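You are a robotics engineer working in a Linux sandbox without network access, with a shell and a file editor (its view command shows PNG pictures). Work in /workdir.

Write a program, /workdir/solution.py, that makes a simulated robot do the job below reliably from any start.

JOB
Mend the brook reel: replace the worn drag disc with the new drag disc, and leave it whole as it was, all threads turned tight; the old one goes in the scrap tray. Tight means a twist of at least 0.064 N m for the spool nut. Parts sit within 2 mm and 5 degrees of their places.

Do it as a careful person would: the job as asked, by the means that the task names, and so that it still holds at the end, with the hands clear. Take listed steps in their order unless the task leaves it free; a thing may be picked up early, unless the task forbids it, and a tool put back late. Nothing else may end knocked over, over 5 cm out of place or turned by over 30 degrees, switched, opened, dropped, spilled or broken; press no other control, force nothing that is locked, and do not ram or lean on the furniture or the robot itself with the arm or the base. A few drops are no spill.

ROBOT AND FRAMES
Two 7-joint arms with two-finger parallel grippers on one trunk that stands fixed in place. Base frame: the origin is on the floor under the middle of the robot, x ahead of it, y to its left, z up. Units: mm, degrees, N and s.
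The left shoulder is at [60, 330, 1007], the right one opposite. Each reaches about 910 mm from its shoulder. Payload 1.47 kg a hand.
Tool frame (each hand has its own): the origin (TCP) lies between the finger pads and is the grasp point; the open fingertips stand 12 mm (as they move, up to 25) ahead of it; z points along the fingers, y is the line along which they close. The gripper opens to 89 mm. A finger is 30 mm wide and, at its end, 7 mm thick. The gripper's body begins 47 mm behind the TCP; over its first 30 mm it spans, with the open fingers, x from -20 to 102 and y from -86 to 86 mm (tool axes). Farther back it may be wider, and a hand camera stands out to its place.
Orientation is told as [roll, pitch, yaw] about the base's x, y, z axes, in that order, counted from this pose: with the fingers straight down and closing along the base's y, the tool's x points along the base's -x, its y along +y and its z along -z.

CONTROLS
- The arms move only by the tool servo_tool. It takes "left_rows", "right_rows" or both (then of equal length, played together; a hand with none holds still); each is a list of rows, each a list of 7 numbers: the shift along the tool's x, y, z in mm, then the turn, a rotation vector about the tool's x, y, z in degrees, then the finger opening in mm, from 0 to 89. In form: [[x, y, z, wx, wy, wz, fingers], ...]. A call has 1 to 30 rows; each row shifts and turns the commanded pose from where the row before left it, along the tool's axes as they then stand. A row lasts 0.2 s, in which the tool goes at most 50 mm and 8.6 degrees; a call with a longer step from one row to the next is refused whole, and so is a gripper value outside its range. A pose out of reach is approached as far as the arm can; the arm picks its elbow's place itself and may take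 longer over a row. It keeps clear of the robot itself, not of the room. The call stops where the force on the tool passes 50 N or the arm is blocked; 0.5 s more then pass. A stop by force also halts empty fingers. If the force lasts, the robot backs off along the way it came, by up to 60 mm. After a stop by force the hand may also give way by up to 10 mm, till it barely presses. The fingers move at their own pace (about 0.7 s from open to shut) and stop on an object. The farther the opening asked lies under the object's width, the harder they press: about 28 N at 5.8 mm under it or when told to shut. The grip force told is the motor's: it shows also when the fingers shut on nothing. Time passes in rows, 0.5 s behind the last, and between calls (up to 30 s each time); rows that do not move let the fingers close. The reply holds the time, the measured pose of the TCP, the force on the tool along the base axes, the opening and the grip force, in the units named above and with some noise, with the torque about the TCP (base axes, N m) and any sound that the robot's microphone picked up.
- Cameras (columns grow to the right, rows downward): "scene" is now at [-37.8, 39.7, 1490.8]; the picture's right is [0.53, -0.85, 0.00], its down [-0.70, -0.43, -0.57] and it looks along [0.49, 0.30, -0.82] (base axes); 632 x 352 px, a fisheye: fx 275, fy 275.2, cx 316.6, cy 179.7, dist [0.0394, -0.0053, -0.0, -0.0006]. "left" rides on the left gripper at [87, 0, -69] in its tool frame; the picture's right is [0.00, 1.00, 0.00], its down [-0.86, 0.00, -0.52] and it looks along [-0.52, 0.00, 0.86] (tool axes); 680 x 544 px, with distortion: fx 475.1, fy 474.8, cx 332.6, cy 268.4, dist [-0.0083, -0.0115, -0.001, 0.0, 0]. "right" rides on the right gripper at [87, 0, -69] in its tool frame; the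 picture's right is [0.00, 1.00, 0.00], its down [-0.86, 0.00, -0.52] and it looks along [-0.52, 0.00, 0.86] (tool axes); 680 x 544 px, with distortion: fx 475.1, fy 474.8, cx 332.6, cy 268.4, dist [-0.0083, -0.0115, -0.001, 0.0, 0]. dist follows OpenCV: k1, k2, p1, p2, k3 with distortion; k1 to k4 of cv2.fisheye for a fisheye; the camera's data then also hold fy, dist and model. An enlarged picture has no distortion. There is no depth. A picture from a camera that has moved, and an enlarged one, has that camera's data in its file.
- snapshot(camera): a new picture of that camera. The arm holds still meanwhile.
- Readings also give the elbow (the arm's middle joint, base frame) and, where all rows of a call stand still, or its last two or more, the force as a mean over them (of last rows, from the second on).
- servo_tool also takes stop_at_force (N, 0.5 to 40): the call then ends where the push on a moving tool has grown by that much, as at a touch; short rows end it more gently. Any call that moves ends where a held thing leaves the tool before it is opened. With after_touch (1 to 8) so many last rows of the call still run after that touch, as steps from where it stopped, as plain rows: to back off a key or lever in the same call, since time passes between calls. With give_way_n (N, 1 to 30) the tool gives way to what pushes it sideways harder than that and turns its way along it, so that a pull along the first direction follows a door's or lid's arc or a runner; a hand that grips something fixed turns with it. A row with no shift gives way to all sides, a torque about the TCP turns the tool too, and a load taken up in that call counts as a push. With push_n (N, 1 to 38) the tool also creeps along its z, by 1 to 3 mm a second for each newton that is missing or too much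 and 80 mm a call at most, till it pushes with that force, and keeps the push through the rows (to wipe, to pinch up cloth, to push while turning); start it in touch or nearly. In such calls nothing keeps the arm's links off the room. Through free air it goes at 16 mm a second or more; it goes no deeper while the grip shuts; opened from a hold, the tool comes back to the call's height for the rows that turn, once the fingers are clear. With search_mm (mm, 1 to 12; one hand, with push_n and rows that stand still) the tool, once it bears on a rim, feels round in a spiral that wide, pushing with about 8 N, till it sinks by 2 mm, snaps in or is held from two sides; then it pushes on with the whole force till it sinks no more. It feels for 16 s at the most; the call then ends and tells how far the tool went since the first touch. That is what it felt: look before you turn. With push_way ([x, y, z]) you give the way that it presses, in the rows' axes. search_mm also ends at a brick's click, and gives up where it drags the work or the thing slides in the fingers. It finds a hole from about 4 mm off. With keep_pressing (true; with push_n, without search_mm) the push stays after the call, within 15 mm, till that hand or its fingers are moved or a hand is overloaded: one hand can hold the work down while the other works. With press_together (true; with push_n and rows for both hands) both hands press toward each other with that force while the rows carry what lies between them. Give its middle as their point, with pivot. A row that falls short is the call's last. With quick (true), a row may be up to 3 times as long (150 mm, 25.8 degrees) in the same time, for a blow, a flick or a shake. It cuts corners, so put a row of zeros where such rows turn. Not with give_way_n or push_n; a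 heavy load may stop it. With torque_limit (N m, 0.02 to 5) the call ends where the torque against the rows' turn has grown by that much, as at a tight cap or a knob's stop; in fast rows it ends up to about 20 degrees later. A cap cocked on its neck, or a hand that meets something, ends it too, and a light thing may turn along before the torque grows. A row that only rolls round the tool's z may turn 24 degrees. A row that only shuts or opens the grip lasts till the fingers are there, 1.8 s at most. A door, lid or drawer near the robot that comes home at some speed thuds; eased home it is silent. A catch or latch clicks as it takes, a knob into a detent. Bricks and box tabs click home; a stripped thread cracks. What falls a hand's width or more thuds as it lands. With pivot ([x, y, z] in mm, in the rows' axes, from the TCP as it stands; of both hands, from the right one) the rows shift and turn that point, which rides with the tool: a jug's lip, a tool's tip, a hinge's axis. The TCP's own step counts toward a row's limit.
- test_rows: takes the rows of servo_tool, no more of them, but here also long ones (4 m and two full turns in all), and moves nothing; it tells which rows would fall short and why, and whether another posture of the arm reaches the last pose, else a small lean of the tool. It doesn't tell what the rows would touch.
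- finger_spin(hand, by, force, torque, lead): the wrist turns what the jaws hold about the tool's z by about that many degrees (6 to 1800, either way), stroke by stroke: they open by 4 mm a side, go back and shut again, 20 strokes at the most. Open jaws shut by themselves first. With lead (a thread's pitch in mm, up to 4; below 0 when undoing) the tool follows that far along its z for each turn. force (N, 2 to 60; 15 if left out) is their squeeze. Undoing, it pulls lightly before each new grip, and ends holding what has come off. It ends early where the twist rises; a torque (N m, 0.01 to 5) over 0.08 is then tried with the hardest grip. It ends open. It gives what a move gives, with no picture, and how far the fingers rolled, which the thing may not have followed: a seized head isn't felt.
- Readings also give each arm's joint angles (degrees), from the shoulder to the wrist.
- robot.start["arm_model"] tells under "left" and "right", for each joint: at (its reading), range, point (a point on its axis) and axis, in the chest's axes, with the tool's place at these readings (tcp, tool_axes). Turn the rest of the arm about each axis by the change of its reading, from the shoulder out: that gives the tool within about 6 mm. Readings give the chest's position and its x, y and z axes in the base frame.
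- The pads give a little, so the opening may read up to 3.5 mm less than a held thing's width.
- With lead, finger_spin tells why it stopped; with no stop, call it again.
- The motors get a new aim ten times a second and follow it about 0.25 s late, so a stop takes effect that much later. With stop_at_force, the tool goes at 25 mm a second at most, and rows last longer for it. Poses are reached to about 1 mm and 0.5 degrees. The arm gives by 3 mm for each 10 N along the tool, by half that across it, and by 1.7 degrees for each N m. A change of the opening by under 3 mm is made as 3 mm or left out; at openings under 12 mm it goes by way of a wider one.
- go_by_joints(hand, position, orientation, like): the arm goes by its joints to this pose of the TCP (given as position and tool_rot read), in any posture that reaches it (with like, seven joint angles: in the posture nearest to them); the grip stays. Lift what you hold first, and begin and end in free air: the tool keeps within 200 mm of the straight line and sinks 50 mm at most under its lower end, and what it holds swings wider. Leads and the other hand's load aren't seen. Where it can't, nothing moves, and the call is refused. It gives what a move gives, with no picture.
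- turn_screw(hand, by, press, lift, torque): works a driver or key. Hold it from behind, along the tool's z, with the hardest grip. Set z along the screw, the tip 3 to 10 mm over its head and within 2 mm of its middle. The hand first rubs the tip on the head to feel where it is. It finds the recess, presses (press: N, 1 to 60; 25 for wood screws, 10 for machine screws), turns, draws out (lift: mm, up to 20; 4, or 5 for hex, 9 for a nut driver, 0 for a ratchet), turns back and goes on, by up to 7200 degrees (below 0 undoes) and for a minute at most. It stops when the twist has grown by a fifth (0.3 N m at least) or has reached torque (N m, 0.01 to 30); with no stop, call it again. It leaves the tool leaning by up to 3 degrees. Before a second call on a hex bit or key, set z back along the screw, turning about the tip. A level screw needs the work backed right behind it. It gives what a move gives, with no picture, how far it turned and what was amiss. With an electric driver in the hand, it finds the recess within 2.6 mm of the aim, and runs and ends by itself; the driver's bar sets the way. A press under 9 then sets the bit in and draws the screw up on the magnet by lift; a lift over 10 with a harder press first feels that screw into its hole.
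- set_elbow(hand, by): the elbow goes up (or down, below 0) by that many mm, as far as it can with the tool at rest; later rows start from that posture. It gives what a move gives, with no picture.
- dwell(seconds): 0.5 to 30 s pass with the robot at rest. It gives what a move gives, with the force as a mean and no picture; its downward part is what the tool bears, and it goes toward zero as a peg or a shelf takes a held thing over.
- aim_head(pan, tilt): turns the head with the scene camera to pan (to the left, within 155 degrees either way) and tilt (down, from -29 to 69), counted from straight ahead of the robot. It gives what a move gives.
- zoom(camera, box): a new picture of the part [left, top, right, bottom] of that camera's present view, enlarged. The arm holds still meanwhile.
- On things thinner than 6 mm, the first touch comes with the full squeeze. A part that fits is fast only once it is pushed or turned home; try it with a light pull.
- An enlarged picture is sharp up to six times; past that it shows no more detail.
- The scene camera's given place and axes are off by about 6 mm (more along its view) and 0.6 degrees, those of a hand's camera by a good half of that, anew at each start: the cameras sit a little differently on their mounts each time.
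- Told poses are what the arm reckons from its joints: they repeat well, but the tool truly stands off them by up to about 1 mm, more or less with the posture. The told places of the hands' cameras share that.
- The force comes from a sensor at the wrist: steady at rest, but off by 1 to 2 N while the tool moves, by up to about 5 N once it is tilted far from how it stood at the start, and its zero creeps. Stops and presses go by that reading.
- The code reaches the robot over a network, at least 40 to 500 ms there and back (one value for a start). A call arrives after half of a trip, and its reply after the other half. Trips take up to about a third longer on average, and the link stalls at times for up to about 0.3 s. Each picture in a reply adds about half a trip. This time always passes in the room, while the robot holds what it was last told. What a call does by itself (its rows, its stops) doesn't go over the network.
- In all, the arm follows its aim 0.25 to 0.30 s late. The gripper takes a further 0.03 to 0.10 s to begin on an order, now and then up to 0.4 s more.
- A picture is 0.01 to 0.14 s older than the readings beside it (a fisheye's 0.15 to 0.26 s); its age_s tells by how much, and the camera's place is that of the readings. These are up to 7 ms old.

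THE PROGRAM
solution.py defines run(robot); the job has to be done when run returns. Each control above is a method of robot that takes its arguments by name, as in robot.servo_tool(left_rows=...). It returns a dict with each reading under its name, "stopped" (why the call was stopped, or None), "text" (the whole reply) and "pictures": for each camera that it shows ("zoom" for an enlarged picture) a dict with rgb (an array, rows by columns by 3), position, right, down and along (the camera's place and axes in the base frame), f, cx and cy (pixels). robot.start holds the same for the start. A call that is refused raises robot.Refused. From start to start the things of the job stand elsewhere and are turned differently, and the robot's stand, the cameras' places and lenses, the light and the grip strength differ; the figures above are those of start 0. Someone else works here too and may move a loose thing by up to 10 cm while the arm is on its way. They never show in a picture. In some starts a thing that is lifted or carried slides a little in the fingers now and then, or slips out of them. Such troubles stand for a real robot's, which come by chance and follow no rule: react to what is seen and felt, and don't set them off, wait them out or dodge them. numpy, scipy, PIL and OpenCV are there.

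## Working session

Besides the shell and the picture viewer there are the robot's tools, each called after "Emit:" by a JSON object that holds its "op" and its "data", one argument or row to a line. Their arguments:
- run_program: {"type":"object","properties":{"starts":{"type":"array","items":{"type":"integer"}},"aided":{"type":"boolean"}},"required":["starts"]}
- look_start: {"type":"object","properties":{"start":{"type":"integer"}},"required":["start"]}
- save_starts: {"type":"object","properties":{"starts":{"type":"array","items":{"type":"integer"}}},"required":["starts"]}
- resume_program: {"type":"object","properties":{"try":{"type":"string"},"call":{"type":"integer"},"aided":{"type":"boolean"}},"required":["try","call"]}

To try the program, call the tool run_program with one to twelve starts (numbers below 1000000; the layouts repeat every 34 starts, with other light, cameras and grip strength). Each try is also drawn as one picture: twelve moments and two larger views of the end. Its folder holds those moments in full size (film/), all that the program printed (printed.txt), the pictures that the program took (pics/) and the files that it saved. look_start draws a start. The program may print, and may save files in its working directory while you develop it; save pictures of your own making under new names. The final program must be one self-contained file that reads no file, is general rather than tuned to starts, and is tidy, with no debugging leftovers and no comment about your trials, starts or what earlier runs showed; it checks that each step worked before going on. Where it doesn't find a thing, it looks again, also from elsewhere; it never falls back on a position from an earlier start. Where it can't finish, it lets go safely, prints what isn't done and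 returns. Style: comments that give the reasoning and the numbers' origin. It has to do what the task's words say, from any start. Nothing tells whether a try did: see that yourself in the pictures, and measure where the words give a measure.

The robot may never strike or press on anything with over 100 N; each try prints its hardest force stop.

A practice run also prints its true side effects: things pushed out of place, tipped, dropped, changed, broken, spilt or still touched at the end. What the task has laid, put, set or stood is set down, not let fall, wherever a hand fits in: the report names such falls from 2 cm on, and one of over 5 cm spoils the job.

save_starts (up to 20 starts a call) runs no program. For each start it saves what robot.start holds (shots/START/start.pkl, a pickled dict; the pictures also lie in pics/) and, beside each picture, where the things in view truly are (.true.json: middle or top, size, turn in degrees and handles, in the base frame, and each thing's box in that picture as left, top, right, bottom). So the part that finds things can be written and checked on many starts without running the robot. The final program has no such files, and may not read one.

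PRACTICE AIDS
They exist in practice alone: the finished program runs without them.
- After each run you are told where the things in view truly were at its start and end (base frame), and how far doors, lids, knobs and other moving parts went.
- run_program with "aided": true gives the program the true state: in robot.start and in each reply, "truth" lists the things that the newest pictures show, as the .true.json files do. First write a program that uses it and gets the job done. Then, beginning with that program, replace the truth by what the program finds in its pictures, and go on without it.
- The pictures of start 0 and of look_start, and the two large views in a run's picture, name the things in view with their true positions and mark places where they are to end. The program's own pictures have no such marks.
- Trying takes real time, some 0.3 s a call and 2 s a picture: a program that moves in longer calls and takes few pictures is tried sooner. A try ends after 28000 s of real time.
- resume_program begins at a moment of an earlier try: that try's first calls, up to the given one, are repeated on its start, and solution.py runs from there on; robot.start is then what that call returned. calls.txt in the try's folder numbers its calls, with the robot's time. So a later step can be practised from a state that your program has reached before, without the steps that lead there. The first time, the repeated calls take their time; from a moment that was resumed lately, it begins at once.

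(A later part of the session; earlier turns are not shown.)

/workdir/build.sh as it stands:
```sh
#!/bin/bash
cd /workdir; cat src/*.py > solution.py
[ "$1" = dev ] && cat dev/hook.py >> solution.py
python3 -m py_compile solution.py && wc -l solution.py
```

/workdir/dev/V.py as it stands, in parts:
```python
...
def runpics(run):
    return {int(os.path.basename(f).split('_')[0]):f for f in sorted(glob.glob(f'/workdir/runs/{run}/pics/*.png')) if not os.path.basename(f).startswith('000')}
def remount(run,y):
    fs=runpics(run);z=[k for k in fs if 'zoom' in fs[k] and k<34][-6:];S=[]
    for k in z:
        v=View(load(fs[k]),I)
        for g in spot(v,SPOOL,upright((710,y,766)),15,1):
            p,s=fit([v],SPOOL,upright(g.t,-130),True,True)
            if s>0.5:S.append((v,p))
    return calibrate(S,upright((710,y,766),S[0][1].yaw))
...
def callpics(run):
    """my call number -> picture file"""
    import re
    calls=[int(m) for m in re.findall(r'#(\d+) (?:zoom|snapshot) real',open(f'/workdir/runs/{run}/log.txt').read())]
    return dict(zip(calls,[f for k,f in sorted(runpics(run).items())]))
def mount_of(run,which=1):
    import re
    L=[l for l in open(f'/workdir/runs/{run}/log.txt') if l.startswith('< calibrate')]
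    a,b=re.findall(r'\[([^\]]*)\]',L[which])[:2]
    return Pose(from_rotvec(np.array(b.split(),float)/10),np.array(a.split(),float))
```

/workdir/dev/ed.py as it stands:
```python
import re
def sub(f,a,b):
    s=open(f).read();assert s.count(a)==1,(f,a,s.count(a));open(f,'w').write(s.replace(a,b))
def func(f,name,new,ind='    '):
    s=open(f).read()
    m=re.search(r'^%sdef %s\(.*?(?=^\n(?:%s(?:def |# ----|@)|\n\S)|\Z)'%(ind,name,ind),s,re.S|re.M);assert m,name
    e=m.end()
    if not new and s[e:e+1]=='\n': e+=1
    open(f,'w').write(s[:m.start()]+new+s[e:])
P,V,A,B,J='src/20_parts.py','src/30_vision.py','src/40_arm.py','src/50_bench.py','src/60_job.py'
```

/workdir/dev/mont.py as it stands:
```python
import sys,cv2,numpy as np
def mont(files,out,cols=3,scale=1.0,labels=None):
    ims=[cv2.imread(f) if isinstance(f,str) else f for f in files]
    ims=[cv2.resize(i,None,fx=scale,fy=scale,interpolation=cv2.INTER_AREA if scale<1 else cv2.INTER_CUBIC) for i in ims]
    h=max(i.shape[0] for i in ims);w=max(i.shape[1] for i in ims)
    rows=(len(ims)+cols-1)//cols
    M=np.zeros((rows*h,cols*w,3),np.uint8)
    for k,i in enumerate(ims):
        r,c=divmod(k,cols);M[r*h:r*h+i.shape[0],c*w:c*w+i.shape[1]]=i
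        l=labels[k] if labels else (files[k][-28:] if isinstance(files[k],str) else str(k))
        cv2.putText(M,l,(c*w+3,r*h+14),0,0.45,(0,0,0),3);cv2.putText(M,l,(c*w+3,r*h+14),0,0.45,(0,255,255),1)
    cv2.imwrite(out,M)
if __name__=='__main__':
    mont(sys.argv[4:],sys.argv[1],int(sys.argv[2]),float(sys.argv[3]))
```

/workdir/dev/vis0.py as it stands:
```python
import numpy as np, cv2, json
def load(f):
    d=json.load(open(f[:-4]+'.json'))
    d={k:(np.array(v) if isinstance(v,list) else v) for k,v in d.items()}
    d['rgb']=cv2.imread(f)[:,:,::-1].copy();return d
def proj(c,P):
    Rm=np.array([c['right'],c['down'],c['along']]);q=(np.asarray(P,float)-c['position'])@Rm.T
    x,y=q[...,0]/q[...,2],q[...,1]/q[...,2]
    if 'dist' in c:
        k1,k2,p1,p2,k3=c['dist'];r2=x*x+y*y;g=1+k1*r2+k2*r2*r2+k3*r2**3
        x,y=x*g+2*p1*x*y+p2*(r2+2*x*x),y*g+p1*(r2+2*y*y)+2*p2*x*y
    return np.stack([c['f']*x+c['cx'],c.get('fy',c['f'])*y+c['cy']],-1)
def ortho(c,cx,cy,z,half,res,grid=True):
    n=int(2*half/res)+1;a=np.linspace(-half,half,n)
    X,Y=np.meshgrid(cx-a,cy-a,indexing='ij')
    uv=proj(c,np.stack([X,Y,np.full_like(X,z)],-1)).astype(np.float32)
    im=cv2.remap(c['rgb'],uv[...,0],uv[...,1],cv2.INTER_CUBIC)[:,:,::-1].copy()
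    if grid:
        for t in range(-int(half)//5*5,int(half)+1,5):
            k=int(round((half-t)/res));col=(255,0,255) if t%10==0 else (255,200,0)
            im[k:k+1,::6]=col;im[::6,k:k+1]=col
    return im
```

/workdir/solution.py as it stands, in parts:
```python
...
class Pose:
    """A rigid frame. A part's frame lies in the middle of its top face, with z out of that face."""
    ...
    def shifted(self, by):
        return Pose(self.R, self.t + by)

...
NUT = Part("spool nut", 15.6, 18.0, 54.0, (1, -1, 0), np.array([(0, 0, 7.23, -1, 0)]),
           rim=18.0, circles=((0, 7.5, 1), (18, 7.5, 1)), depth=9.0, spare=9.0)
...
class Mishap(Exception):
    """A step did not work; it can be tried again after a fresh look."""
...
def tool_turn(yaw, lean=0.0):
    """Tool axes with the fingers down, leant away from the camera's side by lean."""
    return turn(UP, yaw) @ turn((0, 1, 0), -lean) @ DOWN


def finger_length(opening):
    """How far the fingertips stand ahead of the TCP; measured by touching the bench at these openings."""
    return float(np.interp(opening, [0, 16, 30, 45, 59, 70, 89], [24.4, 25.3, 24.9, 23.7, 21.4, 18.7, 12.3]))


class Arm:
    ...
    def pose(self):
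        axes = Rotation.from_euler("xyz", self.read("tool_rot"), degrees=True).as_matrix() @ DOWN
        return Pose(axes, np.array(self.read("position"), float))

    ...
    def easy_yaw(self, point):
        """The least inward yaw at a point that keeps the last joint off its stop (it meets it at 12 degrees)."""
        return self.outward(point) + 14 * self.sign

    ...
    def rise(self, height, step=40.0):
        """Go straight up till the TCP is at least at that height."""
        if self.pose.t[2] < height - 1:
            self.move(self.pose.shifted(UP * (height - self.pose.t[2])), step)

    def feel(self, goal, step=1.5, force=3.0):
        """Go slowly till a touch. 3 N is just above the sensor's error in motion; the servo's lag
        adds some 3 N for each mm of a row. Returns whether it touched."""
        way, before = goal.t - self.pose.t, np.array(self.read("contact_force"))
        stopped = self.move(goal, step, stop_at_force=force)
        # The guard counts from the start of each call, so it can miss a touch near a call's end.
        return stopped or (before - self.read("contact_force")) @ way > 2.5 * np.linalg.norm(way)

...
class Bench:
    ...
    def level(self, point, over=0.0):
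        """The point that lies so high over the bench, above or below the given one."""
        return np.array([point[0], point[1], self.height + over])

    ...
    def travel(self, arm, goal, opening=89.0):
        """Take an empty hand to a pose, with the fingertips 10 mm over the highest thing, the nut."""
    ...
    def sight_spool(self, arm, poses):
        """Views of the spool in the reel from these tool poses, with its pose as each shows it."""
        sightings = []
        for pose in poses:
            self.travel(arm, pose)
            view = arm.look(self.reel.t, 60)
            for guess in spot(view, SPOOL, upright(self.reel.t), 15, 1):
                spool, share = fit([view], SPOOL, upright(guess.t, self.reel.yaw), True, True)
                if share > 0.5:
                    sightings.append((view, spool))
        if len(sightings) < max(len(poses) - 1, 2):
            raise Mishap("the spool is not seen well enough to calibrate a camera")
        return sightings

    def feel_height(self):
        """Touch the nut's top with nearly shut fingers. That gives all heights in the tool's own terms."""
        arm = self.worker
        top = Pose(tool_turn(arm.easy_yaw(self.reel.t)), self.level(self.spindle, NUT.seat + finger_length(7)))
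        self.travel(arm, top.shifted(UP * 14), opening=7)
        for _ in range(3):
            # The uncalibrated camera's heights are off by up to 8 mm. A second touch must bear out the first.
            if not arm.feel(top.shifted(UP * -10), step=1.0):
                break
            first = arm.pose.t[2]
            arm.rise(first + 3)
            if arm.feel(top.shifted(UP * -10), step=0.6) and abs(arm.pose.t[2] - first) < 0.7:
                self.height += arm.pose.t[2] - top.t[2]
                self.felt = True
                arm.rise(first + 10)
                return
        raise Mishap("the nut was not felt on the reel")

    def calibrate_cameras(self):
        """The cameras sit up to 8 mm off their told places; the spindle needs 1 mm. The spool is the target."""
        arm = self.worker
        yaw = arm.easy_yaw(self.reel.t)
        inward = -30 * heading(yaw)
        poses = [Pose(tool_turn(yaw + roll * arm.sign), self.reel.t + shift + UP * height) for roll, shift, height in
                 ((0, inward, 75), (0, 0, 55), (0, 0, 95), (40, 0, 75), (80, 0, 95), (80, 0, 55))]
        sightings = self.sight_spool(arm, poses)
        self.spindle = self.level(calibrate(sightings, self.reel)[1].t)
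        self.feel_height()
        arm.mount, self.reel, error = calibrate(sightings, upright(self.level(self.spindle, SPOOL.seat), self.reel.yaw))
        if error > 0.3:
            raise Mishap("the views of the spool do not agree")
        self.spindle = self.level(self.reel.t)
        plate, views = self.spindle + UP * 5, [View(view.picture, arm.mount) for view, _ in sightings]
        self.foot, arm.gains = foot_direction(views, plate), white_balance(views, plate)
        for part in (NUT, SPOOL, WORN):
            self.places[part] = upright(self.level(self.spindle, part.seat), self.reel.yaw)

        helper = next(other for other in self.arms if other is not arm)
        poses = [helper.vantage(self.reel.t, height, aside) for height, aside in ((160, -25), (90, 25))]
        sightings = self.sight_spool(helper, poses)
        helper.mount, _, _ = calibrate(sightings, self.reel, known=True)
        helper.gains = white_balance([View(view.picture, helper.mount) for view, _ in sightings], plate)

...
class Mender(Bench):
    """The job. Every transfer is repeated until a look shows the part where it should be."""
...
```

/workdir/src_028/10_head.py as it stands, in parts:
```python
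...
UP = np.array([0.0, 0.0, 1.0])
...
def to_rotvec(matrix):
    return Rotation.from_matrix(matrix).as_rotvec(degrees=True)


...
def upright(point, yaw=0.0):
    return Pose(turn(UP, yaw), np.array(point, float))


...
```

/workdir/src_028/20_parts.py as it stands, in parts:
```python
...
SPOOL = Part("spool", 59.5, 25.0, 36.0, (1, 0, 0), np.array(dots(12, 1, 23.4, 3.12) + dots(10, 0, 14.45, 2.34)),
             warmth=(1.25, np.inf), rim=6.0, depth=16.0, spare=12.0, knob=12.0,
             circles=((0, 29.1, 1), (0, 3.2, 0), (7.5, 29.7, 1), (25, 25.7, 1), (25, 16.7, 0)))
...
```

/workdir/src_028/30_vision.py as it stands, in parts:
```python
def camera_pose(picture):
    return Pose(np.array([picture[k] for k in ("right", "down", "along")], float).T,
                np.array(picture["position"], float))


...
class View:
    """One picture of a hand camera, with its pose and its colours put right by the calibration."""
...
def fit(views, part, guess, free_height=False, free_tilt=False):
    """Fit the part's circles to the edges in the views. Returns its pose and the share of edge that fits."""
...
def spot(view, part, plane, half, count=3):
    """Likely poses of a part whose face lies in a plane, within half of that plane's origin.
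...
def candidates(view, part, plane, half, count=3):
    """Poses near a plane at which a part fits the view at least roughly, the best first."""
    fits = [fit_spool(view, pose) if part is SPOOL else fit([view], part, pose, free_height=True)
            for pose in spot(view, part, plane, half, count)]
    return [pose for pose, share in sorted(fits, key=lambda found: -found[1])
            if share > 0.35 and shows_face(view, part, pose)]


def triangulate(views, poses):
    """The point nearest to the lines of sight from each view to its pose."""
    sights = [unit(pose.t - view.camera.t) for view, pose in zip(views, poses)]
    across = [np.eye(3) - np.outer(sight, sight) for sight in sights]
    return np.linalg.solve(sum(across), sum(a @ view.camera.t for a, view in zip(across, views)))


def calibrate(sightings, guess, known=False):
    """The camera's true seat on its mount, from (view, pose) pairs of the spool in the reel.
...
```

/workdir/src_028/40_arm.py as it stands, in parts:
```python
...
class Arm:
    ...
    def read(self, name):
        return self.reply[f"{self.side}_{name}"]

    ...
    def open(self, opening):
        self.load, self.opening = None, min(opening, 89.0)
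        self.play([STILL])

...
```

Emit:
{"op": "run_program", "data": {
  "starts": [124,125,126,127,128,129,130,131,132,133,134,135],
  "aided": false
}}

```text
start 124: the program ran to its end; ended at 545 s after 329 calls; force stops 0; side effects: none; picture: runs/028_start124/film.png
truly, at the start (base frame, mm): new drag disc middle [725.0, -209.0, 734.0], turned 38.0 degrees; reel spool middle [710.0, -55.0, 759.0], turned -130.0 degrees; spool nut middle [710.0, -55.0, 775.0], turned -90.0 degrees; scrap tray top [627.0, 130.0, 734.0], turned -58.0 degrees; scrap tray middle [627.0, 130.0, 741.0], turned -58.0 degrees; paste tub middle [610.0, 340.0, 746.0], turned -78.0 degrees; exhaust header middle [616.0, -405.0, 745.0], turned -80.0 degrees; leader packet middle [700.0, 334.0, 744.0], turned -98.0 degrees; reel frame middle [716.0, -55.0, 754.0], turned -90.0 degrees
truly, at the end (base frame, mm): reel spool middle [710.0, -54.0, 759.0], turned -129.0 degrees; spool nut middle [710.0, -55.0, 775.0], turned 80.0 degrees; worn drag disc middle [630.0, 133.0, 738.0], turned -67.0 degrees; scrap tray top [627.0, 130.0, 734.0], turned -58.0 degrees; paste tub middle [610.0, 340.0, 746.0], turned -78.0 degrees; exhaust header middle [616.0, -405.0, 745.0], turned -80.0 degrees; wind deflector middle [615.0, -484.0, 739.0], turned -104.0 degrees; leader packet middle [700.0, 334.0, 744.0], turned -98.0 degrees; roll cage middle [700.0, -390.0, 753.0], turned -85.0 degrees; brown carton back bottom flap middle [604.0, 540.0, 741.0], turned to 0.0 degrees (shut 90.0, open 0.0); scrap tray middle [627.0, 130.0, 741.0], turned -58.0 degrees; racing seat middle [700.0, -475.0, 747.0], turned -100.0 degrees; small wing middle [608.0, -570.0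, 738.0], turned -95.0 degrees; brown carton back wall middle [685.0, 540.0, 741.0], turned to 178.0 degrees (shut 90.0, open 0.0); fuel tank middle [700.0, -560.0, 737.0], turned -82.0 degrees; nymph case middle [800.0, 338.0, 743.0], turned -84.0 degrees
truly, parts that move: brown carton right bottom flap turns from 90 (shut) to 0 (open) degrees: -0 at the start, -0 to -0 on the way, -0 at the end; brown carton back bottom flap turns from 90 (shut) to 0 (open) degrees: 0 at the start, 0 to 0 on the way, 0 at the end; brown carton right wall turns from 90 (shut) to 0 (open) degrees: 2 at the start, 2 to 2 on the way, 2 at the end; brown carton back wall turns from 90 (shut) to 0 (open) degrees: 178 at the start, 178 to 178 on the way, 178 at the end; brown carton right top flap turns from 90 (shut) to 0 (open) degrees: -0 at the start, -0 to -0 on the way, -0 at the end; brown carton back top flap turns from 90 (shut) to 0 (open) degrees: 0 at the start, 0 to 0 on the way, 0 at the end
Trying again: the spool is not in the fingers.
The reel is mended.

start 125: the program ran to its end; ended at 630 s after 337 calls; force stops 0; side effects: none; picture: runs/028_start125/film.png
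truly, at the start (base frame, mm): new drag disc middle [699.0, -146.0, 734.0], turned -145.0 degrees; reel spool middle [710.0, 45.0, 759.0], turned -130.0 degrees; spool nut middle [710.0, 45.0, 775.0], turned -90.0 degrees; scrap tray top [597.0, 132.0, 734.0], turned -82.0 degrees; scrap tray middle [597.0, 132.0, 741.0], turned -82.0 degrees; exhaust header middle [616.0, -305.0, 745.0], turned -80.0 degrees; roll cage middle [700.0, -290.0, 753.0], turned -85.0 degrees; wind deflector middle [615.0, -384.0, 739.0], turned -104.0 degrees; paste tub middle [610.0, 440.0, 746.0], turned -78.0 degrees; reel frame middle [716.0, 45.0, 754.0], turned -90.0 degrees; racing seat middle [700.0, -375.0, 747.0], turned -100.0 degrees; small wing middle [608.0, -470.0, 738.0], turned -95.0 degrees
truly, at the end (base frame, mm): new drag disc middle [710.0, 45.0, 746.0], turned -114.0 degrees; reel spool middle [710.0, 45.0, 759.0], turned -131.0 degrees; spool nut middle [709.0, 45.0, 775.0], turned -180.0 degrees; worn drag disc middle [597.0, 133.0, 738.0], turned -95.0 degrees; scrap tray top [597.0, 132.0, 734.0], turned -82.0 degrees; exhaust header middle [616.0, -305.0, 745.0], turned -80.0 degrees; wind deflector middle [615.0, -384.0, 739.0], turned -104.0 degrees; paste tub middle [610.0, 440.0, 746.0], turned -78.0 degrees; small wing middle [608.0, -470.0, 738.0], turned -95.0 degrees; roll cage middle [700.0, -290.0, 753.0], turned -85.0 degrees; racing seat middle [700.0, -375.0, 747.0], turned -100.0 degrees; scrap tray middle [597.0, 132.0, 741.0], turned -82.0 degrees; leader packet middle [700.0, 434.0, 744.0], turned -98.0 degrees; fuel tank middle [700.0, -460.0, 737.0], turned -82.0 degrees; thin wheel middle [795.0, -377.0, 751.0], turned -90.0 degrees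; parachute pack middle [795.0, -290.0, 739.0], turned -75.0 degrees
truly, parts that move: brown carton back bottom flap turns from 90 (shut) to 0 (open) degrees: 0 at the start, 0 to 0 on the way, 0 at the end; brown carton right wall turns from 90 (shut) to 0 (open) degrees: 2 at the start, 2 to 2 on the way, 2 at the end
The reel is mended.

start 126: the program ran to its end; ended at 530 s after 302 calls; force stops 0; side effects: none; picture: runs/028_start126/film.png
truly, at the start (base frame, mm): new drag disc middle [711.0, 193.0, 734.0], turned -76.0 degrees; reel spool middle [710.0, 95.0, 759.0], turned -130.0 degrees; spool nut middle [710.0, 95.0, 775.0], turned -90.0 degrees; scrap tray top [612.0, 287.0, 734.0], turned -120.0 degrees; scrap tray middle [612.0, 287.0, 741.0], turned -120.0 degrees; paste tub middle [610.0, 490.0, 746.0], turned -78.0 degrees; leader packet middle [700.0, 484.0, 744.0], turned -98.0 degrees; exhaust header middle [616.0, -255.0, 745.0], turned -80.0 degrees; roll cage middle [700.0, -240.0, 753.0], turned -85.0 degrees; wind deflector middle [615.0, -334.0, 739.0], turned -104.0 degrees; nymph case middle [800.0, 488.0, 743.0], turned -84.0 degrees; brown carton right bottom flap middle [608.0, 660.0, 734.0], turned to -0.0 degrees (shut 90.0, open 0.0); brown carton back bottom flap middle [604.0, 690.0, 741.0], turned to 0.0 degrees (shut 90.0, open 0.0); reel frame middle [716.0, 95.0, 754.0], turned -90.0 degrees
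truly, at the end (base frame, mm): new drag disc middle [710.0, 95.0, 746.0], turned -79.0 degrees; reel spool middle [710.0, 95.0, 759.0], turned -129.0 degrees; spool nut middle [710.0, 95.0, 775.0], turned 166.0 degrees; worn drag disc middle [614.0, 288.0, 738.0], turned -74.0 degrees; scrap tray top [612.0, 287.0, 734.0], turned -120.0 degrees; wind deflector middle [615.0, -334.0, 739.0], turned -104.0 degrees; scrap tray middle [612.0, 287.0, 741.0], turned -120.0 degrees; exhaust header middle [616.0, -255.0, 745.0], turned -80.0 degrees; small wing middle [608.0, -420.0, 738.0], turned -95.0 degrees; paste tub middle [610.0, 490.0, 746.0], turned -78.0 degrees; racing seat middle [700.0, -325.0, 747.0], turned -100.0 degrees; roll cage middle [700.0, -240.0, 753.0], turned -85.0 degrees; fuel tank middle [700.0, -410.0, 737.0], turned -82.0 degrees; leader packet middle [700.0, 484.0, 744.0], turned -98.0 degrees; thin wheel middle [795.0, -327.0, 751.0], turned -90.0 degrees; thin wheel middle [795.0, -399.0, 751.0], turned -90.0 degrees
truly, parts that move: brown carton right bottom flap turns from 90 (shut) to 0 (open) degrees: -0 at the start, -0 to -0 on the way, -0 at the end; brown carton back bottom flap turns from 90 (shut) to 0 (open) degrees: 0 at the start, 0 to 0 on the way, 0 at the end
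The reel is mended.

start 127: the program ran to its end; ended at 663 s after 378 calls; force stops 0; side effects: none; picture: runs/028_start127/film.png
truly, at the start (base frame, mm): new drag disc middle [691.0, -166.0, 734.0], turned -42.0 degrees; reel spool middle [710.0, -55.0, 759.0], turned -130.0 degrees; scrap tray top [664.0, 167.0, 734.0], turned -58.0 degrees; scrap tray middle [664.0, 167.0, 741.0], turned -58.0 degrees; exhaust header middle [616.0, -405.0, 745.0], turned -80.0 degrees; paste tub middle [610.0, 340.0, 746.0], turned -78.0 degrees; roll cage middle [700.0, -390.0, 753.0], turned -85.0 degrees; wind deflector middle [615.0, -484.0, 739.0], turned -104.0 degrees; leader packet middle [700.0, 334.0, 744.0], turned -98.0 degrees; reel frame middle [716.0, -55.0, 754.0], turned -90.0 degrees
truly, at the end (base frame, mm): reel spool middle [710.0, -55.0, 759.0], turned -129.0 degrees; spool nut middle [710.0, -55.0, 775.0], turned 78.0 degrees; worn drag disc middle [667.0, 167.0, 738.0], turned -67.0 degrees; scrap tray top [665.0, 166.0, 734.0], turned -58.0 degrees; paste tub middle [610.0, 340.0, 746.0], turned -78.0 degrees; exhaust header middle [616.0, -405.0, 745.0], turned -80.0 degrees; wind deflector middle [615.0, -484.0, 739.0], turned -104.0 degrees; leader packet middle [700.0, 334.0, 744.0], turned -98.0 degrees; roll cage middle [700.0, -390.0, 753.0], turned -85.0 degrees; brown carton back bottom flap middle [604.0, 540.0, 741.0], turned to 0.0 degrees (shut 90.0, open 0.0); scrap tray middle [665.0, 166.0, 741.0], turned -58.0 degrees; racing seat middle [700.0, -475.0, 747.0], turned -100.0 degrees; small wing middle [608.0, -570.0, 738.0], turned -95.0 degrees; brown carton back wall middle [685.0, 540.0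, 741.0], turned to 178.0 degrees (shut 90.0, open 0.0); fuel tank middle [700.0, -560.0, 737.0], turned -82.0 degrees; nymph case middle [800.0, 338.0, 743.0], turned -84.0 degrees
truly, parts that move: brown carton right bottom flap turns from 90 (shut) to 0 (open) degrees: -0 at the start, -0 to -0 on the way, -0 at the end; brown carton back bottom flap turns from 90 (shut) to 0 (open) degrees: 0 at the start, 0 to 0 on the way, 0 at the end; brown carton right wall turns from 90 (shut) to 0 (open) degrees: 2 at the start, 2 to 2 on the way, 2 at the end; brown carton back wall turns from 90 (shut) to 0 (open) degrees: 178 at the start, 178 to 178 on the way, 178 at the end; brown carton back top flap turns from 90 (shut) to 0 (open) degrees: 0 at the start, 0 to 0 on the way, 0 at the end; brown carton right top flap turns from 90 (shut) to 0 (open) degrees: -0 at the start, -0 to -0 on the way, -0 at the end
The reel is mended.

start 128: the program ran to its end; ended at 107 s after 74 calls; force stops 0; side effects: none; picture: runs/028_start128/film.png
truly, at the start (base frame, mm): new drag disc middle [754.0, 229.0, 734.0], turned -19.0 degrees; reel spool middle [710.0, 145.0, 759.0], turned -130.0 degrees; spool nut middle [710.0, 145.0, 775.0], turned -90.0 degrees; scrap tray top [625.0, -6.0, 734.0], turned -75.0 degrees; scrap tray middle [625.0, -6.0, 741.0], turned -75.0 degrees; exhaust header middle [616.0, -205.0, 745.0], turned -80.0 degrees; reel frame middle [716.0, 145.0, 754.0], turned -90.0 degrees
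truly, at the end (base frame, mm): new drag disc middle [754.0, 229.0, 734.0], turned -19.0 degrees; reel spool middle [710.0, 145.0, 759.0], turned -130.0 degrees; spool nut middle [710.0, 145.0, 775.0], turned -90.0 degrees; scrap tray top [625.0, -6.0, 734.0], turned -75.0 degrees; small wing middle [608.0, -370.0, 738.0], turned -95.0 degrees; wind deflector middle [615.0, -284.0, 739.0], turned -104.0 degrees; exhaust header middle [616.0, -205.0, 745.0], turned -80.0 degrees; racing seat middle [700.0, -275.0, 747.0], turned -100.0 degrees; fuel tank middle [700.0, -360.0, 737.0], turned -82.0 degrees; paste tub middle [610.0, 540.0, 746.0], turned -78.0 degrees; roll cage middle [700.0, -190.0, 753.0], turned -85.0 degrees; leader packet middle [700.0, 534.0, 744.0], turned -98.0 degrees; reel frame middle [716.0, 145.0, 754.0], turned -90.0 degrees; thin wheel middle [795.0, -349.0, 751.0], turned -90.0 degrees; thin wheel middle [795.0, -277.0, 751.0], turned -90.0 degrees; parachute pack middle [795.0, -190.0, 739.0], turned -75.0 degrees
Trying again: the nut was not felt on the reel.
Trying again: the nut was not felt on the reel.
Trying again: the nut was not felt on the reel.
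Stopped: the reel could not be measured. Not done: find the reel and the scrap tray; have the new drag disc at hand; take off the spool nut; take off the spool; put the worn drag disc in the scrap tray; fit the new drag disc; fit the spool; turn the spool nut on tight.

start 129: the program ran to its end; ended at 547 s after 299 calls; force stops 0; side effects: none; picture: runs/028_start129/film.png
truly, at the start (base frame, mm): new drag disc middle [642.0, 40.0, 734.0], turned 135.0 degrees; reel spool middle [710.0, 145.0, 759.0], turned -130.0 degrees; spool nut middle [710.0, 145.0, 775.0], turned -90.0 degrees; scrap tray top [643.0, 313.0, 734.0], turned -105.0 degrees; exhaust header middle [616.0, -205.0, 745.0], turned -80.0 degrees; scrap tray middle [643.0, 313.0, 741.0], turned -105.0 degrees; wind deflector middle [615.0, -284.0, 739.0], turned -104.0 degrees; roll cage middle [700.0, -190.0, 753.0], turned -85.0 degrees; paste tub middle [610.0, 540.0, 746.0], turned -78.0 degrees; racing seat middle [700.0, -275.0, 747.0], turned -100.0 degrees; small wing middle [608.0, -370.0, 738.0], turned -95.0 degrees; reel frame middle [716.0, 145.0, 754.0], turned -90.0 degrees; leader packet middle [700.0, 534.0, 744.0], turned -98.0 degrees; fuel tank middle [700.0, -360.0, 737.0], turned -82.0 degrees; parachute pack middle [795.0, -190.0, 739.0], turned -75.0 degrees
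truly, at the end (base frame, mm): reel spool middle [709.0, 145.0, 759.0], turned -129.0 degrees; spool nut middle [709.0, 145.0, 775.0], turned 173.0 degrees; worn drag disc middle [645.0, 316.0, 738.0], turned -74.0 degrees; scrap tray top [643.0, 313.0, 734.0], turned -105.0 degrees; small wing middle [608.0, -370.0, 738.0], turned -95.0 degrees; wind deflector middle [615.0, -284.0, 739.0], turned -104.0 degrees; scrap tray middle [643.0, 313.0, 741.0], turned -105.0 degrees; exhaust header middle [616.0, -205.0, 745.0], turned -80.0 degrees; racing seat middle [700.0, -275.0, 747.0], turned -100.0 degrees; fuel tank middle [700.0, -360.0, 737.0], turned -82.0 degrees; paste tub middle [610.0, 540.0, 746.0], turned -78.0 degrees; roll cage middle [700.0, -190.0, 753.0], turned -85.0 degrees; leader packet middle [700.0, 534.0, 744.0], turned -98.0 degrees; reel frame middle [716.0, 145.0, 754.0], turned -91.0 degrees; thin wheel middle [795.0, -349.0, 751.0], turned -90.0 degrees; thin wheel middle [795.0, -277.0, 751.0], turned -90.0 degrees
The reel is mended.

start 130: the program ran to its end; ended at 544 s after 328 calls; force stops 0; side effects: none; picture: runs/028_start130/film.png
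truly, at the start (base frame, mm): new drag disc middle [714.0, -214.0, 734.0], turned -114.0 degrees; reel spool middle [710.0, -55.0, 759.0], turned -130.0 degrees; spool nut middle [710.0, -55.0, 775.0], turned -90.0 degrees; scrap tray top [699.0, 193.0, 734.0], turned -124.0 degrees; exhaust header middle [616.0, -405.0, 745.0], turned -80.0 degrees
truly, at the end (base frame, mm): reel spool middle [710.0, -55.0, 759.0], turned -130.0 degrees; spool nut middle [710.0, -55.0, 775.0], turned 81.0 degrees; worn drag disc middle [702.0, 195.0, 738.0], turned -65.0 degrees; scrap tray top [700.0, 192.0, 734.0], turned -124.0 degrees; paste tub middle [610.0, 340.0, 746.0], turned -78.0 degrees; exhaust header middle [616.0, -405.0, 745.0], turned -80.0 degrees; wind deflector middle [615.0, -484.0, 739.0], turned -104.0 degrees; leader packet middle [700.0, 334.0, 744.0], turned -98.0 degrees; roll cage middle [700.0, -390.0, 753.0], turned -85.0 degrees; brown carton back bottom flap middle [604.0, 540.0, 741.0], turned to 0.0 degrees (shut 90.0, open 0.0); scrap tray middle [700.0, 192.0, 741.0], turned -124.0 degrees; racing seat middle [700.0, -475.0, 747.0], turned -100.0 degrees; small wing middle [608.0, -570.0, 738.0], turned -95.0 degrees; brown carton right wall middle [685.0, 510.0, 734.0], turned to 2.0 degrees (shut 90.0, open 0.0); brown carton back wall middle [685.0, 540.0, 741.0], turned to 178.0 degrees (shut 90.0, open 0.0); fuel tank middle [700.0, -560.0, 737.0], turned -82.0 degrees
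truly, parts that move: brown carton right bottom flap turns from 90 (shut) to 0 (open) degrees: -0 at the start, -0 to -0 on the way, -0 at the end; brown carton back bottom flap turns from 90 (shut) to 0 (open) degrees: 0 at the start, 0 to 0 on the way, 0 at the end; brown carton right wall turns from 90 (shut) to 0 (open) degrees: 2 at the start, 2 to 2 on the way, 2 at the end; brown carton back wall turns from 90 (shut) to 0 (open) degrees: 178 at the start, 178 to 178 on the way, 178 at the end; brown carton right top flap turns from 90 (shut) to 0 (open) degrees: -0 at the start, -0 to -0 on the way, -0 at the end; brown carton back top flap turns from 90 (shut) to 0 (open) degrees: 0 at the start, 0 to 0 on the way, 0 at the end
The reel is mended.

start 131: the program ran to its end; ended at 561 s after 336 calls; force stops 0; side effects: none; picture: runs/028_start131/film.png
truly, at the start (base frame, mm): new drag disc middle [706.0, -131.0, 734.0], turned -11.0 degrees; reel spool middle [710.0, 45.0, 759.0], turned -130.0 degrees; spool nut middle [710.0, 45.0, 775.0], turned -90.0 degrees; scrap tray top [647.0, 158.0, 734.0], turned -93.0 degrees; exhaust header middle [616.0, -305.0, 745.0], turned -80.0 degrees; wind deflector middle [615.0, -384.0, 739.0], turned -104.0 degrees; roll cage middle [700.0, -290.0, 753.0], turned -85.0 degrees; scrap tray middle [647.0, 158.0, 741.0], turned -93.0 degrees; reel frame middle [716.0, 45.0, 754.0], turned -90.0 degrees; small wing middle [608.0, -470.0, 738.0], turned -95.0 degrees
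truly, at the end (base frame, mm): reel spool middle [710.0, 45.0, 759.0], turned -128.0 degrees; spool nut middle [709.0, 45.0, 775.0], turned 179.0 degrees; worn drag disc middle [649.0, 161.0, 738.0], turned -91.0 degrees; scrap tray top [647.0, 158.0, 734.0], turned -93.0 degrees; exhaust header middle [616.0, -305.0, 745.0], turned -80.0 degrees; wind deflector middle [615.0, -384.0, 739.0], turned -104.0 degrees; paste tub middle [610.0, 440.0, 746.0], turned -78.0 degrees; small wing middle [608.0, -470.0, 738.0], turned -95.0 degrees; roll cage middle [700.0, -290.0, 753.0], turned -85.0 degrees; racing seat middle [700.0, -375.0, 747.0], turned -100.0 degrees; scrap tray middle [647.0, 158.0, 741.0], turned -93.0 degrees; leader packet middle [700.0, 434.0, 744.0], turned -98.0 degrees; fuel tank middle [700.0, -460.0, 737.0], turned -82.0 degrees; thin wheel middle [795.0, -377.0, 751.0], turned -90.0 degrees; parachute pack middle [795.0, -290.0, 739.0], turned -75.0 degrees; brown carton back bottom flap middle [604.0, 640.0, 741.0], turned to 0.0 degrees (shut 90.0, open 0.0)
truly, parts that move: brown carton right bottom flap turns from 90 (shut) to 0 (open) degrees: -0 at the start, -0 to -0 on the way, -0 at the end; brown carton back bottom flap turns from 90 (shut) to 0 (open) degrees: 0 at the start, 0 to 0 on the way, 0 at the end; brown carton right wall turns from 90 (shut) to 0 (open) degrees: 2 at the start, 2 to 2 on the way, 2 at the end
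The reel is mended.

start 132: the program ran to its end; ended at 597 s after 304 calls; force stops 0; side effects: none; picture: runs/028_start132/film.png
truly, at the start (base frame, mm): new drag disc middle [648.0, -157.0, 734.0], turned 152.0 degrees; reel spool middle [710.0, -55.0, 759.0], turned -130.0 degrees; spool nut middle [710.0, -55.0, 775.0], turned -90.0 degrees; scrap tray top [597.0, 96.0, 734.0], turned -68.0 degrees; exhaust header middle [616.0, -405.0, 745.0], turned -80.0 degrees; roll cage middle [700.0, -390.0, 753.0], turned -85.0 degrees; scrap tray middle [597.0, 96.0, 741.0], turned -68.0 degrees; wind deflector middle [615.0, -484.0, 739.0], turned -104.0 degrees; paste tub middle [610.0, 340.0, 746.0], turned -78.0 degrees; racing seat middle [700.0, -475.0, 747.0], turned -100.0 degrees; small wing middle [608.0, -570.0, 738.0], turned -95.0 degrees; parachute pack middle [795.0, -390.0, 739.0], turned -75.0 degrees; reel frame middle [716.0, -55.0, 754.0], turned -90.0 degrees; leader packet middle [700.0, 334.0, 744.0], turned -98.0 degrees
truly, at the end (base frame, mm): new drag disc middle [710.0, -55.0, 746.0], turned 150.0 degrees; reel spool middle [710.0, -55.0, 759.0], turned -133.0 degrees; spool nut middle [710.0, -55.0, 775.0], turned 74.0 degrees; worn drag disc middle [599.0, 97.0, 738.0], turned -66.0 degrees; scrap tray top [597.0, 96.0, 734.0], turned -68.0 degrees; paste tub middle [610.0, 340.0, 746.0], turned -78.0 degrees; exhaust header middle [616.0, -405.0, 745.0], turned -80.0 degrees; wind deflector middle [615.0, -484.0, 739.0], turned -104.0 degrees; leader packet middle [700.0, 334.0, 744.0], turned -98.0 degrees; roll cage middle [700.0, -390.0, 753.0], turned -85.0 degrees; brown carton back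 bottom flap middle [604.0, 540.0, 741.0], turned to 0.0 degrees (shut 90.0, open 0.0); scrap tray middle [597.0, 96.0, 741.0], turned -68.0 degrees; racing seat middle [700.0, -475.0, 747.0], turned -100.0 degrees; small wing middle [608.0, -570.0, 738.0], turned -95.0 degrees; brown carton back wall middle [685.0, 540.0, 741.0], turned to 178.0 degrees (shut 90.0, open 0.0); fuel tank middle [700.0, -560.0, 737.0], turned -82.0 degrees
truly, parts that move: brown carton right bottom flap turns from 90 (shut) to 0 (open) degrees: -0 at the start, -0 to -0 on the way, -0 at the end; brown carton back bottom flap turns from 90 (shut) to 0 (open) degrees: 0 at the start, 0 to 0 on the way, 0 at the end; brown carton right wall turns from 90 (shut) to 0 (open) degrees: 2 at the start, 2 to 2 on the way, 2 at the end; brown carton back wall turns from 90 (shut) to 0 (open) degrees: 178 at the start, 178 to 178 on the way, 178 at the end
The reel is mended.

start 133: the program ran to its end; ended at 587 s after 322 calls; force stops 0; side effects: none; picture: runs/028_start133/film.png
truly, at the start (base frame, mm): new drag disc middle [705.0, -155.0, 734.0], turned -166.0 degrees; reel spool middle [710.0, 45.0, 759.0], turned -130.0 degrees; spool nut middle [710.0, 45.0, 775.0], turned -90.0 degrees; scrap tray top [727.0, 202.0, 734.0], turned -72.0 degrees; paste tub middle [610.0, 440.0, 746.0], turned -78.0 degrees; leader packet middle [700.0, 434.0, 744.0], turned -98.0 degrees; scrap tray middle [727.0, 202.0, 741.0], turned -72.0 degrees; exhaust header middle [616.0, -305.0, 745.0], turned -80.0 degrees; nymph case middle [800.0, 438.0, 743.0], turned -84.0 degrees; roll cage middle [700.0, -290.0, 753.0], turned -85.0 degrees; wind deflector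 middle [615.0, -384.0, 739.0], turned -104.0 degrees; reel frame middle [716.0, 45.0, 754.0], turned -90.0 degrees; brown carton right bottom flap middle [608.0, 610.0, 734.0], turned to -0.0 degrees (shut 90.0, open 0.0); brown carton back bottom flap middle [604.0, 640.0, 741.0], turned to 0.0 degrees (shut 90.0, open 0.0); brown carton right wall middle [685.0, 610.0, 734.0], turned to 2.0 degrees (shut 90.0, open 0.0); brook reel leaflet middle [904.0, 136.0, 863.0], turned -90.0 degrees
truly, at the end (base frame, mm): reel spool middle [709.0, 45.0, 759.0], turned -132.0 degrees; spool nut middle [709.0, 45.0, 775.0], turned 168.0 degrees; worn drag disc middle [730.0, 204.0, 738.0], turned -84.0 degrees; scrap tray top [727.0, 202.0, 734.0], turned -72.0 degrees; exhaust header middle [616.0, -305.0, 745.0], turned -80.0 degrees; wind deflector middle [615.0, -384.0, 739.0], turned -104.0 degrees; paste tub middle [610.0, 440.0, 746.0], turned -78.0 degrees; small wing middle [608.0, -470.0, 738.0], turned -95.0 degrees; roll cage middle [700.0, -290.0, 753.0], turned -85.0 degrees; racing seat middle [700.0, -375.0, 747.0], turned -100.0 degrees; leader packet middle [700.0, 434.0, 744.0], turned -98.0 degrees; fuel tank middle [700.0, -460.0, 737.0], turned -82.0 degrees; scrap tray middle [727.0, 202.0, 741.0], turned -72.0 degrees; thin wheel middle [795.0, -377.0, 751.0], turned -90.0 degrees; parachute pack middle [795.0, -290.0, 739.0], turned -75.0 degrees; brown carton back bottom flap middle [604.0, 640.0, 741.0], turned to 0.0 degrees (shut 90.0, open 0.0)
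truly, parts that move: brown carton right bottom flap turns from 90 (shut) to 0 (open) degrees: -0 at the start, -0 to -0 on the way, -0 at the end; brown carton back bottom flap turns from 90 (shut) to 0 (open) degrees: 0 at the start, 0 to 0 on the way, 0 at the end; brown carton right wall turns from 90 (shut) to 0 (open) degrees: 2 at the start, 2 to 2 on the way, 2 at the end; brown carton back top flap turns from 90 (shut) to 0 (open) degrees: 0 at the start, 0 to 0 on the way, 0 at the end
The reel is mended.

start 134: the program ran to its end; ended at 529 s after 322 calls; force stops 0; side effects: none; picture: runs/028_start134/film.png
truly, at the start (base frame, mm): new drag disc middle [749.0, 0.0, 734.0], turned 133.0 degrees; reel spool middle [710.0, 95.0, 759.0], turned -130.0 degrees; spool nut middle [710.0, 95.0, 775.0], turned -90.0 degrees; scrap tray top [629.0, 318.0, 734.0], turned -83.0 degrees; exhaust header middle [616.0, -255.0, 745.0], turned -80.0 degrees; roll cage middle [700.0, -240.0, 753.0], turned -85.0 degrees; wind deflector middle [615.0, -334.0, 739.0], turned -104.0 degrees; scrap tray middle [629.0, 318.0, 741.0], turned -83.0 degrees; reel frame middle [716.0, 95.0, 754.0], turned -90.0 degrees; racing seat middle [700.0, -325.0, 747.0], turned -100.0 degrees; paste tub middle [610.0, 490.0, 746.0], turned -78.0 degrees
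truly, at the end (base frame, mm): reel spool middle [710.0, 95.0, 759.0], turned -131.0 degrees; spool nut middle [709.0, 95.0, 775.0], turned 173.0 degrees; worn drag disc middle [630.0, 321.0, 738.0], turned -77.0 degrees; scrap tray top [629.0, 318.0, 734.0], turned -83.0 degrees; wind deflector middle [615.0, -334.0, 739.0], turned -104.0 degrees; exhaust header middle [616.0, -255.0, 745.0], turned -80.0 degrees; scrap tray middle [629.0, 318.0, 741.0], turned -83.0 degrees; small wing middle [608.0, -420.0, 738.0], turned -95.0 degrees; paste tub middle [610.0, 490.0, 746.0], turned -78.0 degrees; racing seat middle [700.0, -325.0, 747.0], turned -100.0 degrees; roll cage middle [700.0, -240.0, 753.0], turned -85.0 degrees; fuel tank middle [700.0, -410.0, 737.0], turned -82.0 degrees; leader packet middle [700.0, 484.0, 744.0], turned -98.0 degrees; thin wheel middle [795.0, -327.0, 751.0], turned -90.0 degrees; thin wheel middle [795.0, -399.0, 751.0], turned -90.0 degrees; reel frame middle [716.0, 95.0, 754.0], turned -91.0 degrees
truly, parts that move: brown carton right bottom flap turns from 90 (shut) to 0 (open) degrees: -0 at the start, -0 to -0 on the way, -0 at the end; brown carton right wall turns from 90 (shut) to 0 (open) degrees: 2 at the start, 2 to 2 on the way, 2 at the end; brown carton right top flap turns from 90 (shut) to 0 (open) degrees: -0 at the start, -0 to -0 on the way, -0 at the end
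The reel is mended.

start 135: the program ran to its end; ended at 474 s after 311 calls; force stops 0; side effects: none; picture: runs/028_start135/film.png
truly, at the start (base frame, mm): new drag disc middle [604.0, -104.0, 734.0], turned -21.0 degrees; reel spool middle [710.0, -155.0, 759.0], turned -130.0 degrees; spool nut middle [710.0, -155.0, 775.0], turned -90.0 degrees; scrap tray top [652.0, 61.0, 734.0], turned -107.0 degrees; paste tub middle [610.0, 240.0, 746.0], turned -78.0 degrees; exhaust header middle [616.0, -505.0, 745.0], turned -80.0 degrees; scrap tray middle [652.0, 61.0, 741.0], turned -107.0 degrees; leader packet middle [700.0, 234.0, 744.0], turned -98.0 degrees; roll cage middle [700.0, -490.0, 753.0], turned -85.0 degrees; wind deflector middle [615.0, -584.0, 739.0], turned -104.0 degrees; brown carton right bottom flap middle [608.0, 410.0, 734.0], turned to -0.0 degrees (shut 90.0, open 0.0); reel frame middle [716.0, -155.0, 754.0], turned -90.0 degrees
truly, at the end (base frame, mm): new drag disc middle [710.0, -154.0, 746.0], turned -33.0 degrees; reel spool middle [710.0, -154.0, 759.0], turned -133.0 degrees; spool nut middle [710.0, -155.0, 775.0], turned 83.0 degrees; worn drag disc middle [654.0, 63.0, 738.0], turned -71.0 degrees; scrap tray top [652.0, 61.0, 734.0], turned -107.0 degrees; paste tub middle [610.0, 240.0, 746.0], turned -78.0 degrees; brown carton back bottom flap middle [604.0, 440.0, 741.0], turned to 0.0 degrees (shut 90.0, open 0.0); exhaust header middle [616.0, -505.0, 745.0], turned -80.0 degrees; brown carton back wall middle [685.0, 440.0, 741.0], turned to 178.0 degrees (shut 90.0, open 0.0); leader packet middle [700.0, 234.0, 744.0], turned -98.0 degrees; roll cage middle [700.0, -490.0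, 753.0], turned -85.0 degrees; brown carton front bottom flap middle [604.0, 580.0, 732.0], turned to 0.0 degrees (shut 90.0, open 0.0); wind deflector middle [615.0, -584.0, 739.0], turned -104.0 degrees; reel frame middle [716.0, -155.0, 754.0], turned -91.0 degrees; brown carton left bottom flap middle [608.0, 610.0, 738.0], turned to 0.0 degrees (shut 90.0, open 0.0); brown carton back top flap middle [766.0, 440.0, 741.0], turned to 0.0 degrees (shut 90.0, open 0.0)
truly, parts that move: brown carton right bottom flap turns from 90 (shut) to 0 (open) degrees: -0 at the start, -0 to -0 on the way, -0 at the end; brown carton back bottom flap turns from 90 (shut) to 0 (open) degrees: 0 at the start, 0 to 0 on the way, 0 at the end; brown carton right wall turns from 90 (shut) to 0 (open) degrees: 2 at the start, 2 to 2 on the way, 2 at the end; brown carton back wall turns from 90 (shut) to 0 (open) degrees: 178 at the start, 178 to 178 on the way, 178 at the end; brown carton front bottom flap turns from 90 (shut) to 0 (open) degrees: 0 at the start, 0 to 0 on the way, 0 at the end; brown carton right top flap turns from 90 (shut) to 0 (open) degrees: -0 at the start, -0 to -0 on the way, -0 at the end; brown carton left bottom flap turns from 90 (shut) to 0 (open) degrees: 0 at the start, 0 to 0 on the way, 0 at the end; brown carton back top flap turns from 90 (shut) to 0 (open) degrees: 0 at the start, 0 to 0 on the way, 0 at the end
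The reel is mended.
```

```bash
cd /workdir; cat > dev/t58.py <<'E'
exec(open('/workdir/dev/V.py').read())
m,p,e=remount('028_start128',145) if False else (None,None,None)
fs=runpics('028_start128');z=[k for k in fs if 'zoom' in fs[k]][:8];print(z);S=[]
for k in z[2:]:
    v=View(load(fs[k]),I)
    for g in spot(v,SPOOL,upright((710,145,766)),15,1):
        p,s=fit([v],SPOOL,upright(g.t,-130),True,True);print(k,p.t,round(s,2))
        if s>0.5:S.append((v,p))
m,p,e=calibrate(S,upright((710,145,766),S[0][1].yaw));print('mount',m.t,to_rotvec(m.R),p.t,e)
V=[View(load(fs[k]),I) for k in z[:2]];P=[candidates(v,SPOOL,upright((710,145,766)),20)[0] for v in V];print('tri',triangulate(V,P))
E
python3 dev/t58.py; sed -n '20,34p' runs/028_start128/calls.txt | tr '\n' ';'; echo; for f in runs/02[2-7]_start*/log.txt; do grep -m1 "^< calibrate" $f | sed 's/.*P(\([^y]*\)y.*/\1/' | awk '{printf "%.0f\n",$3-766.3}'; done | sort -n | uniq -c | tr '\n' ';'
```

```text
[7, 9, 12, 14, 17, 19, 21, 24]
12 [704.53 145.39 776.24] 0.84
14 [704.73 145.66 776.32] 0.86
17 [704.69 145.47 776.33] 0.9
19 [706.36 142.4  776.25] 0.88
21 [709.17 140.97 776.45] 0.9
24 [709.22 141.27 776.34] 0.86
mount [-0.24 -2.04 11.32] [-0.3   0.32 -0.19] [709.6  146.09 766.  ] 0.06482677420891858
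tri [704.88 145.36 776.08]
20 23.5 s zoom;21 26.7 s servo_tool;22 32.4 s servo_tool;23 33.3 s servo_tool;24 34.9 s servo_tool;25 35.8 s servo_tool;26 37.1 s servo_tool;27 38.2 s servo_tool;28 40.4 s go_by_joints;29 43.1 s servo_tool;30 43.2 s snapshot;31 46.0 s servo_tool;32 46.1 s zoom;33 48.2 s servo_tool;34 48.4 s zoom;
      1 -10;      1 -9;      3 -8;      1 -7;      4 -5;      3 -4;      3 -3;      1 -2;      2 -1;      2 -0;      1 0;      6 1;      5 2;      2 3;      3 4;      6 5;      1 7;
```

```bash
cd /workdir; cat > dev/t59.py <<'E'
exec(open('/workdir/dev/V.py').read())
import re
from multiprocessing import Pool
cv2.setNumThreads(1)
def sight(view,reel,mode):
    if mode==0:
        for g in spot(view,SPOOL,upright(reel.t),15,1):
            p,s=fit([view],SPOOL,upright(g.t,reel.yaw),True,True)
            return p,s
        return None,0
    fits=[fit([view],SPOOL,upright(g.t,reel.yaw),True,True) for dz in (0,-12,12) for g in spot(view,SPOOL,upright(reel.t+UP*dz),25,1)]
    return max(fits,key=lambda f:f[1],default=(None,0))
def work(run):
    L=open(f'/workdir/runs/{run}/log.txt').read();c=callpics(run)
    blk=L.split('> sight_spool')[2].split('< sight_spool')[0]
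    fs=[c[int(k)] for k in re.findall(r'#(\d+) zoom',blk)]
    t=np.array(re.findall(r'< calibrate.*P\(([^y]*)y',L)[1].split(),float);reel=upright(t,-130)
    true=mount_of(run,2);rng=np.random.default_rng(1);out=[]
    for z in (-20,-14,14,20):
        off=np.array([*rng.normal(size=2)*5,z]);r=[]
        for mode in (0,1):
            S=[]
            for f in fs:
                pic=dict(load(f));cam=camera_pose(pic);pic['position']=cam.t+cam.R@(true.t-off)
                v=View(pic,I);p,s=sight(v,reel,mode)
                if s>0.5:S.append((v,p))
            r.append('%.1f'%np.linalg.norm(calibrate(S,reel,known=True)[0].t-off) if len(S)==2 else 'X')
        out.append('/'.join(r))
    return run+' '+' '.join(out)
if __name__=='__main__':
    with Pool(2) as P: print('\n'.join(P.map(work,[os.path.basename(d) for d in sorted(glob.glob('runs/025_start*'))])))
E
time python3 dev/t59.py; for f in runs/02[2-7]_start*/log.txt; do grep -m3 "^< calibrate" $f | tail -2 | sed 's/< calibrate \[\([^]]*\)\].*/\1/'; done | python3 -c "
import sys,numpy as np
a=np.array([l.split() for l in sys.stdin],float);print(len(a),a.std(0),np.abs(a).max(0))"
```

```text
025_start71 X/0.5 0.5/0.5 0.5/0.5 0.5/0.5
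025_start72 X/2.4 2.4/2.4 2.4/2.4 2.4/2.4
025_start73 0.6/0.6 0.6/0.6 0.6/0.6 0.6/0.6
025_start74 X/0.8 0.8/0.8 0.8/0.8 0.7/0.7
025_start75 X/0.2 0.2/0.2 0.2/0.2 0.2/0.2
025_start76 X/0.9 0.9/0.9 0.9/0.9 0.9/0.9
025_start77 X/1.1 1.1/1.1 1.1/1.1 1.1/1.1
025_start78 X/0.1 0.1/0.1 0.1/0.1 0.1/0.1
025_start79 X/0.1 0.1/0.1 0.1/0.1 0.0/0.0
025_start80 X/0.8 0.8/0.8 0.8/0.8 0.8/0.8
025_start81 X/0.4 0.5/0.5 0.5/0.5 0.5/0.5
025_start82 X/1.3 1.3/1.3 1.3/1.3 1.3/1.3
90 [2.21300756 2.03889949 4.52410772] [ 4.6  6.1 10.1]
real	0m40.603s
user	1m14.968s
sys	0m0.849s
```

```bash
cd /workdir; python3 - <<'E'
exec(open('dev/ed.py').read())
sub(B,"spot(view, SPOOL, upright(self.reel.t), 15, 1)","spot(view, SPOOL, upright(self.reel.t), 25, 1)")
func(B,'feel_height','''    def feel_height(self):
        """Touch the nut's top with nearly shut fingers. That gives all heights in the tool's own terms."""
        arm, touches = self.worker, []
        top = Pose(tool_turn(arm.easy_yaw(self.reel.t)), self.level(self.spindle, NUT.seat + finger_length(7)))
        # The uncalibrated camera's heights scatter by about 5 mm, so the stroke spans four times that to each side.
        self.travel(arm, top.shifted(UP * 22), opening=7)
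        while len(touches) < 6 and arm.feel(top.shifted(UP * -22), step=0.6 if touches else 1.0):
            touches.append(arm.pose.t[2])
            arm.rise(touches[-1] + 3)
            if len(touches) > 1 and abs(touches[-1] - touches[-2]) < 0.7:       # two touches bear each other out
                self.height += touches[-1] - top.t[2]
                self.felt = True
                arm.rise(touches[-1] + 10)
                return
        raise Mishap("the nut was not felt on the reel")
''')
sub(B,'"""The cameras sit up to 8 mm off their told places;','"""The cameras sit 5 to 10 mm off their told places;')
E
sed -i 's/upright(reel.t),15,1/upright(reel.t),25,1/' dev/t59.py; python3 dev/t59.py | cut -c1-60 | head -6; ./build.sh dev; cat >> solution.py <<'E'
Mender.steps=lambda self: [("prepare",self.prepare)]
E
for f in runs/02[2-7]_start*/log.txt; do grep -m2 "^< calibrate" $f | tail -1 | sed "s|< calibrate \[\([^]]*\)\].*|$f \1|"; done | sed 's/runs.0.._start//;s/.log.txt//' | sort -k4 -n | awk '{print $1":"$4}' | sed -n '1,3p;43,60p' | tr '\n' ' '
```

```text
025_start71 X/0.5 0.5/0.5 0.5/0.5 X/0.5
025_start72 X/2.4 2.4/2.4 2.4/2.4 2.4/2.4
025_start73 X/0.6 0.6/0.6 0.6/0.6 0.6/0.6
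025_start74 X/0.8 0.8/0.8 0.8/0.8 0.7/0.7
025_start75 X/0.2 0.2/0.2 0.2/0.2 0.2/0.2
025_start76 X/0.9 0.9/0.9 0.9/0.9 0.9/0.9
1544 solution.py
31:-10.1 56:-8.9 32:-8.6 71:6.2 76:7. 85:8.7 
```

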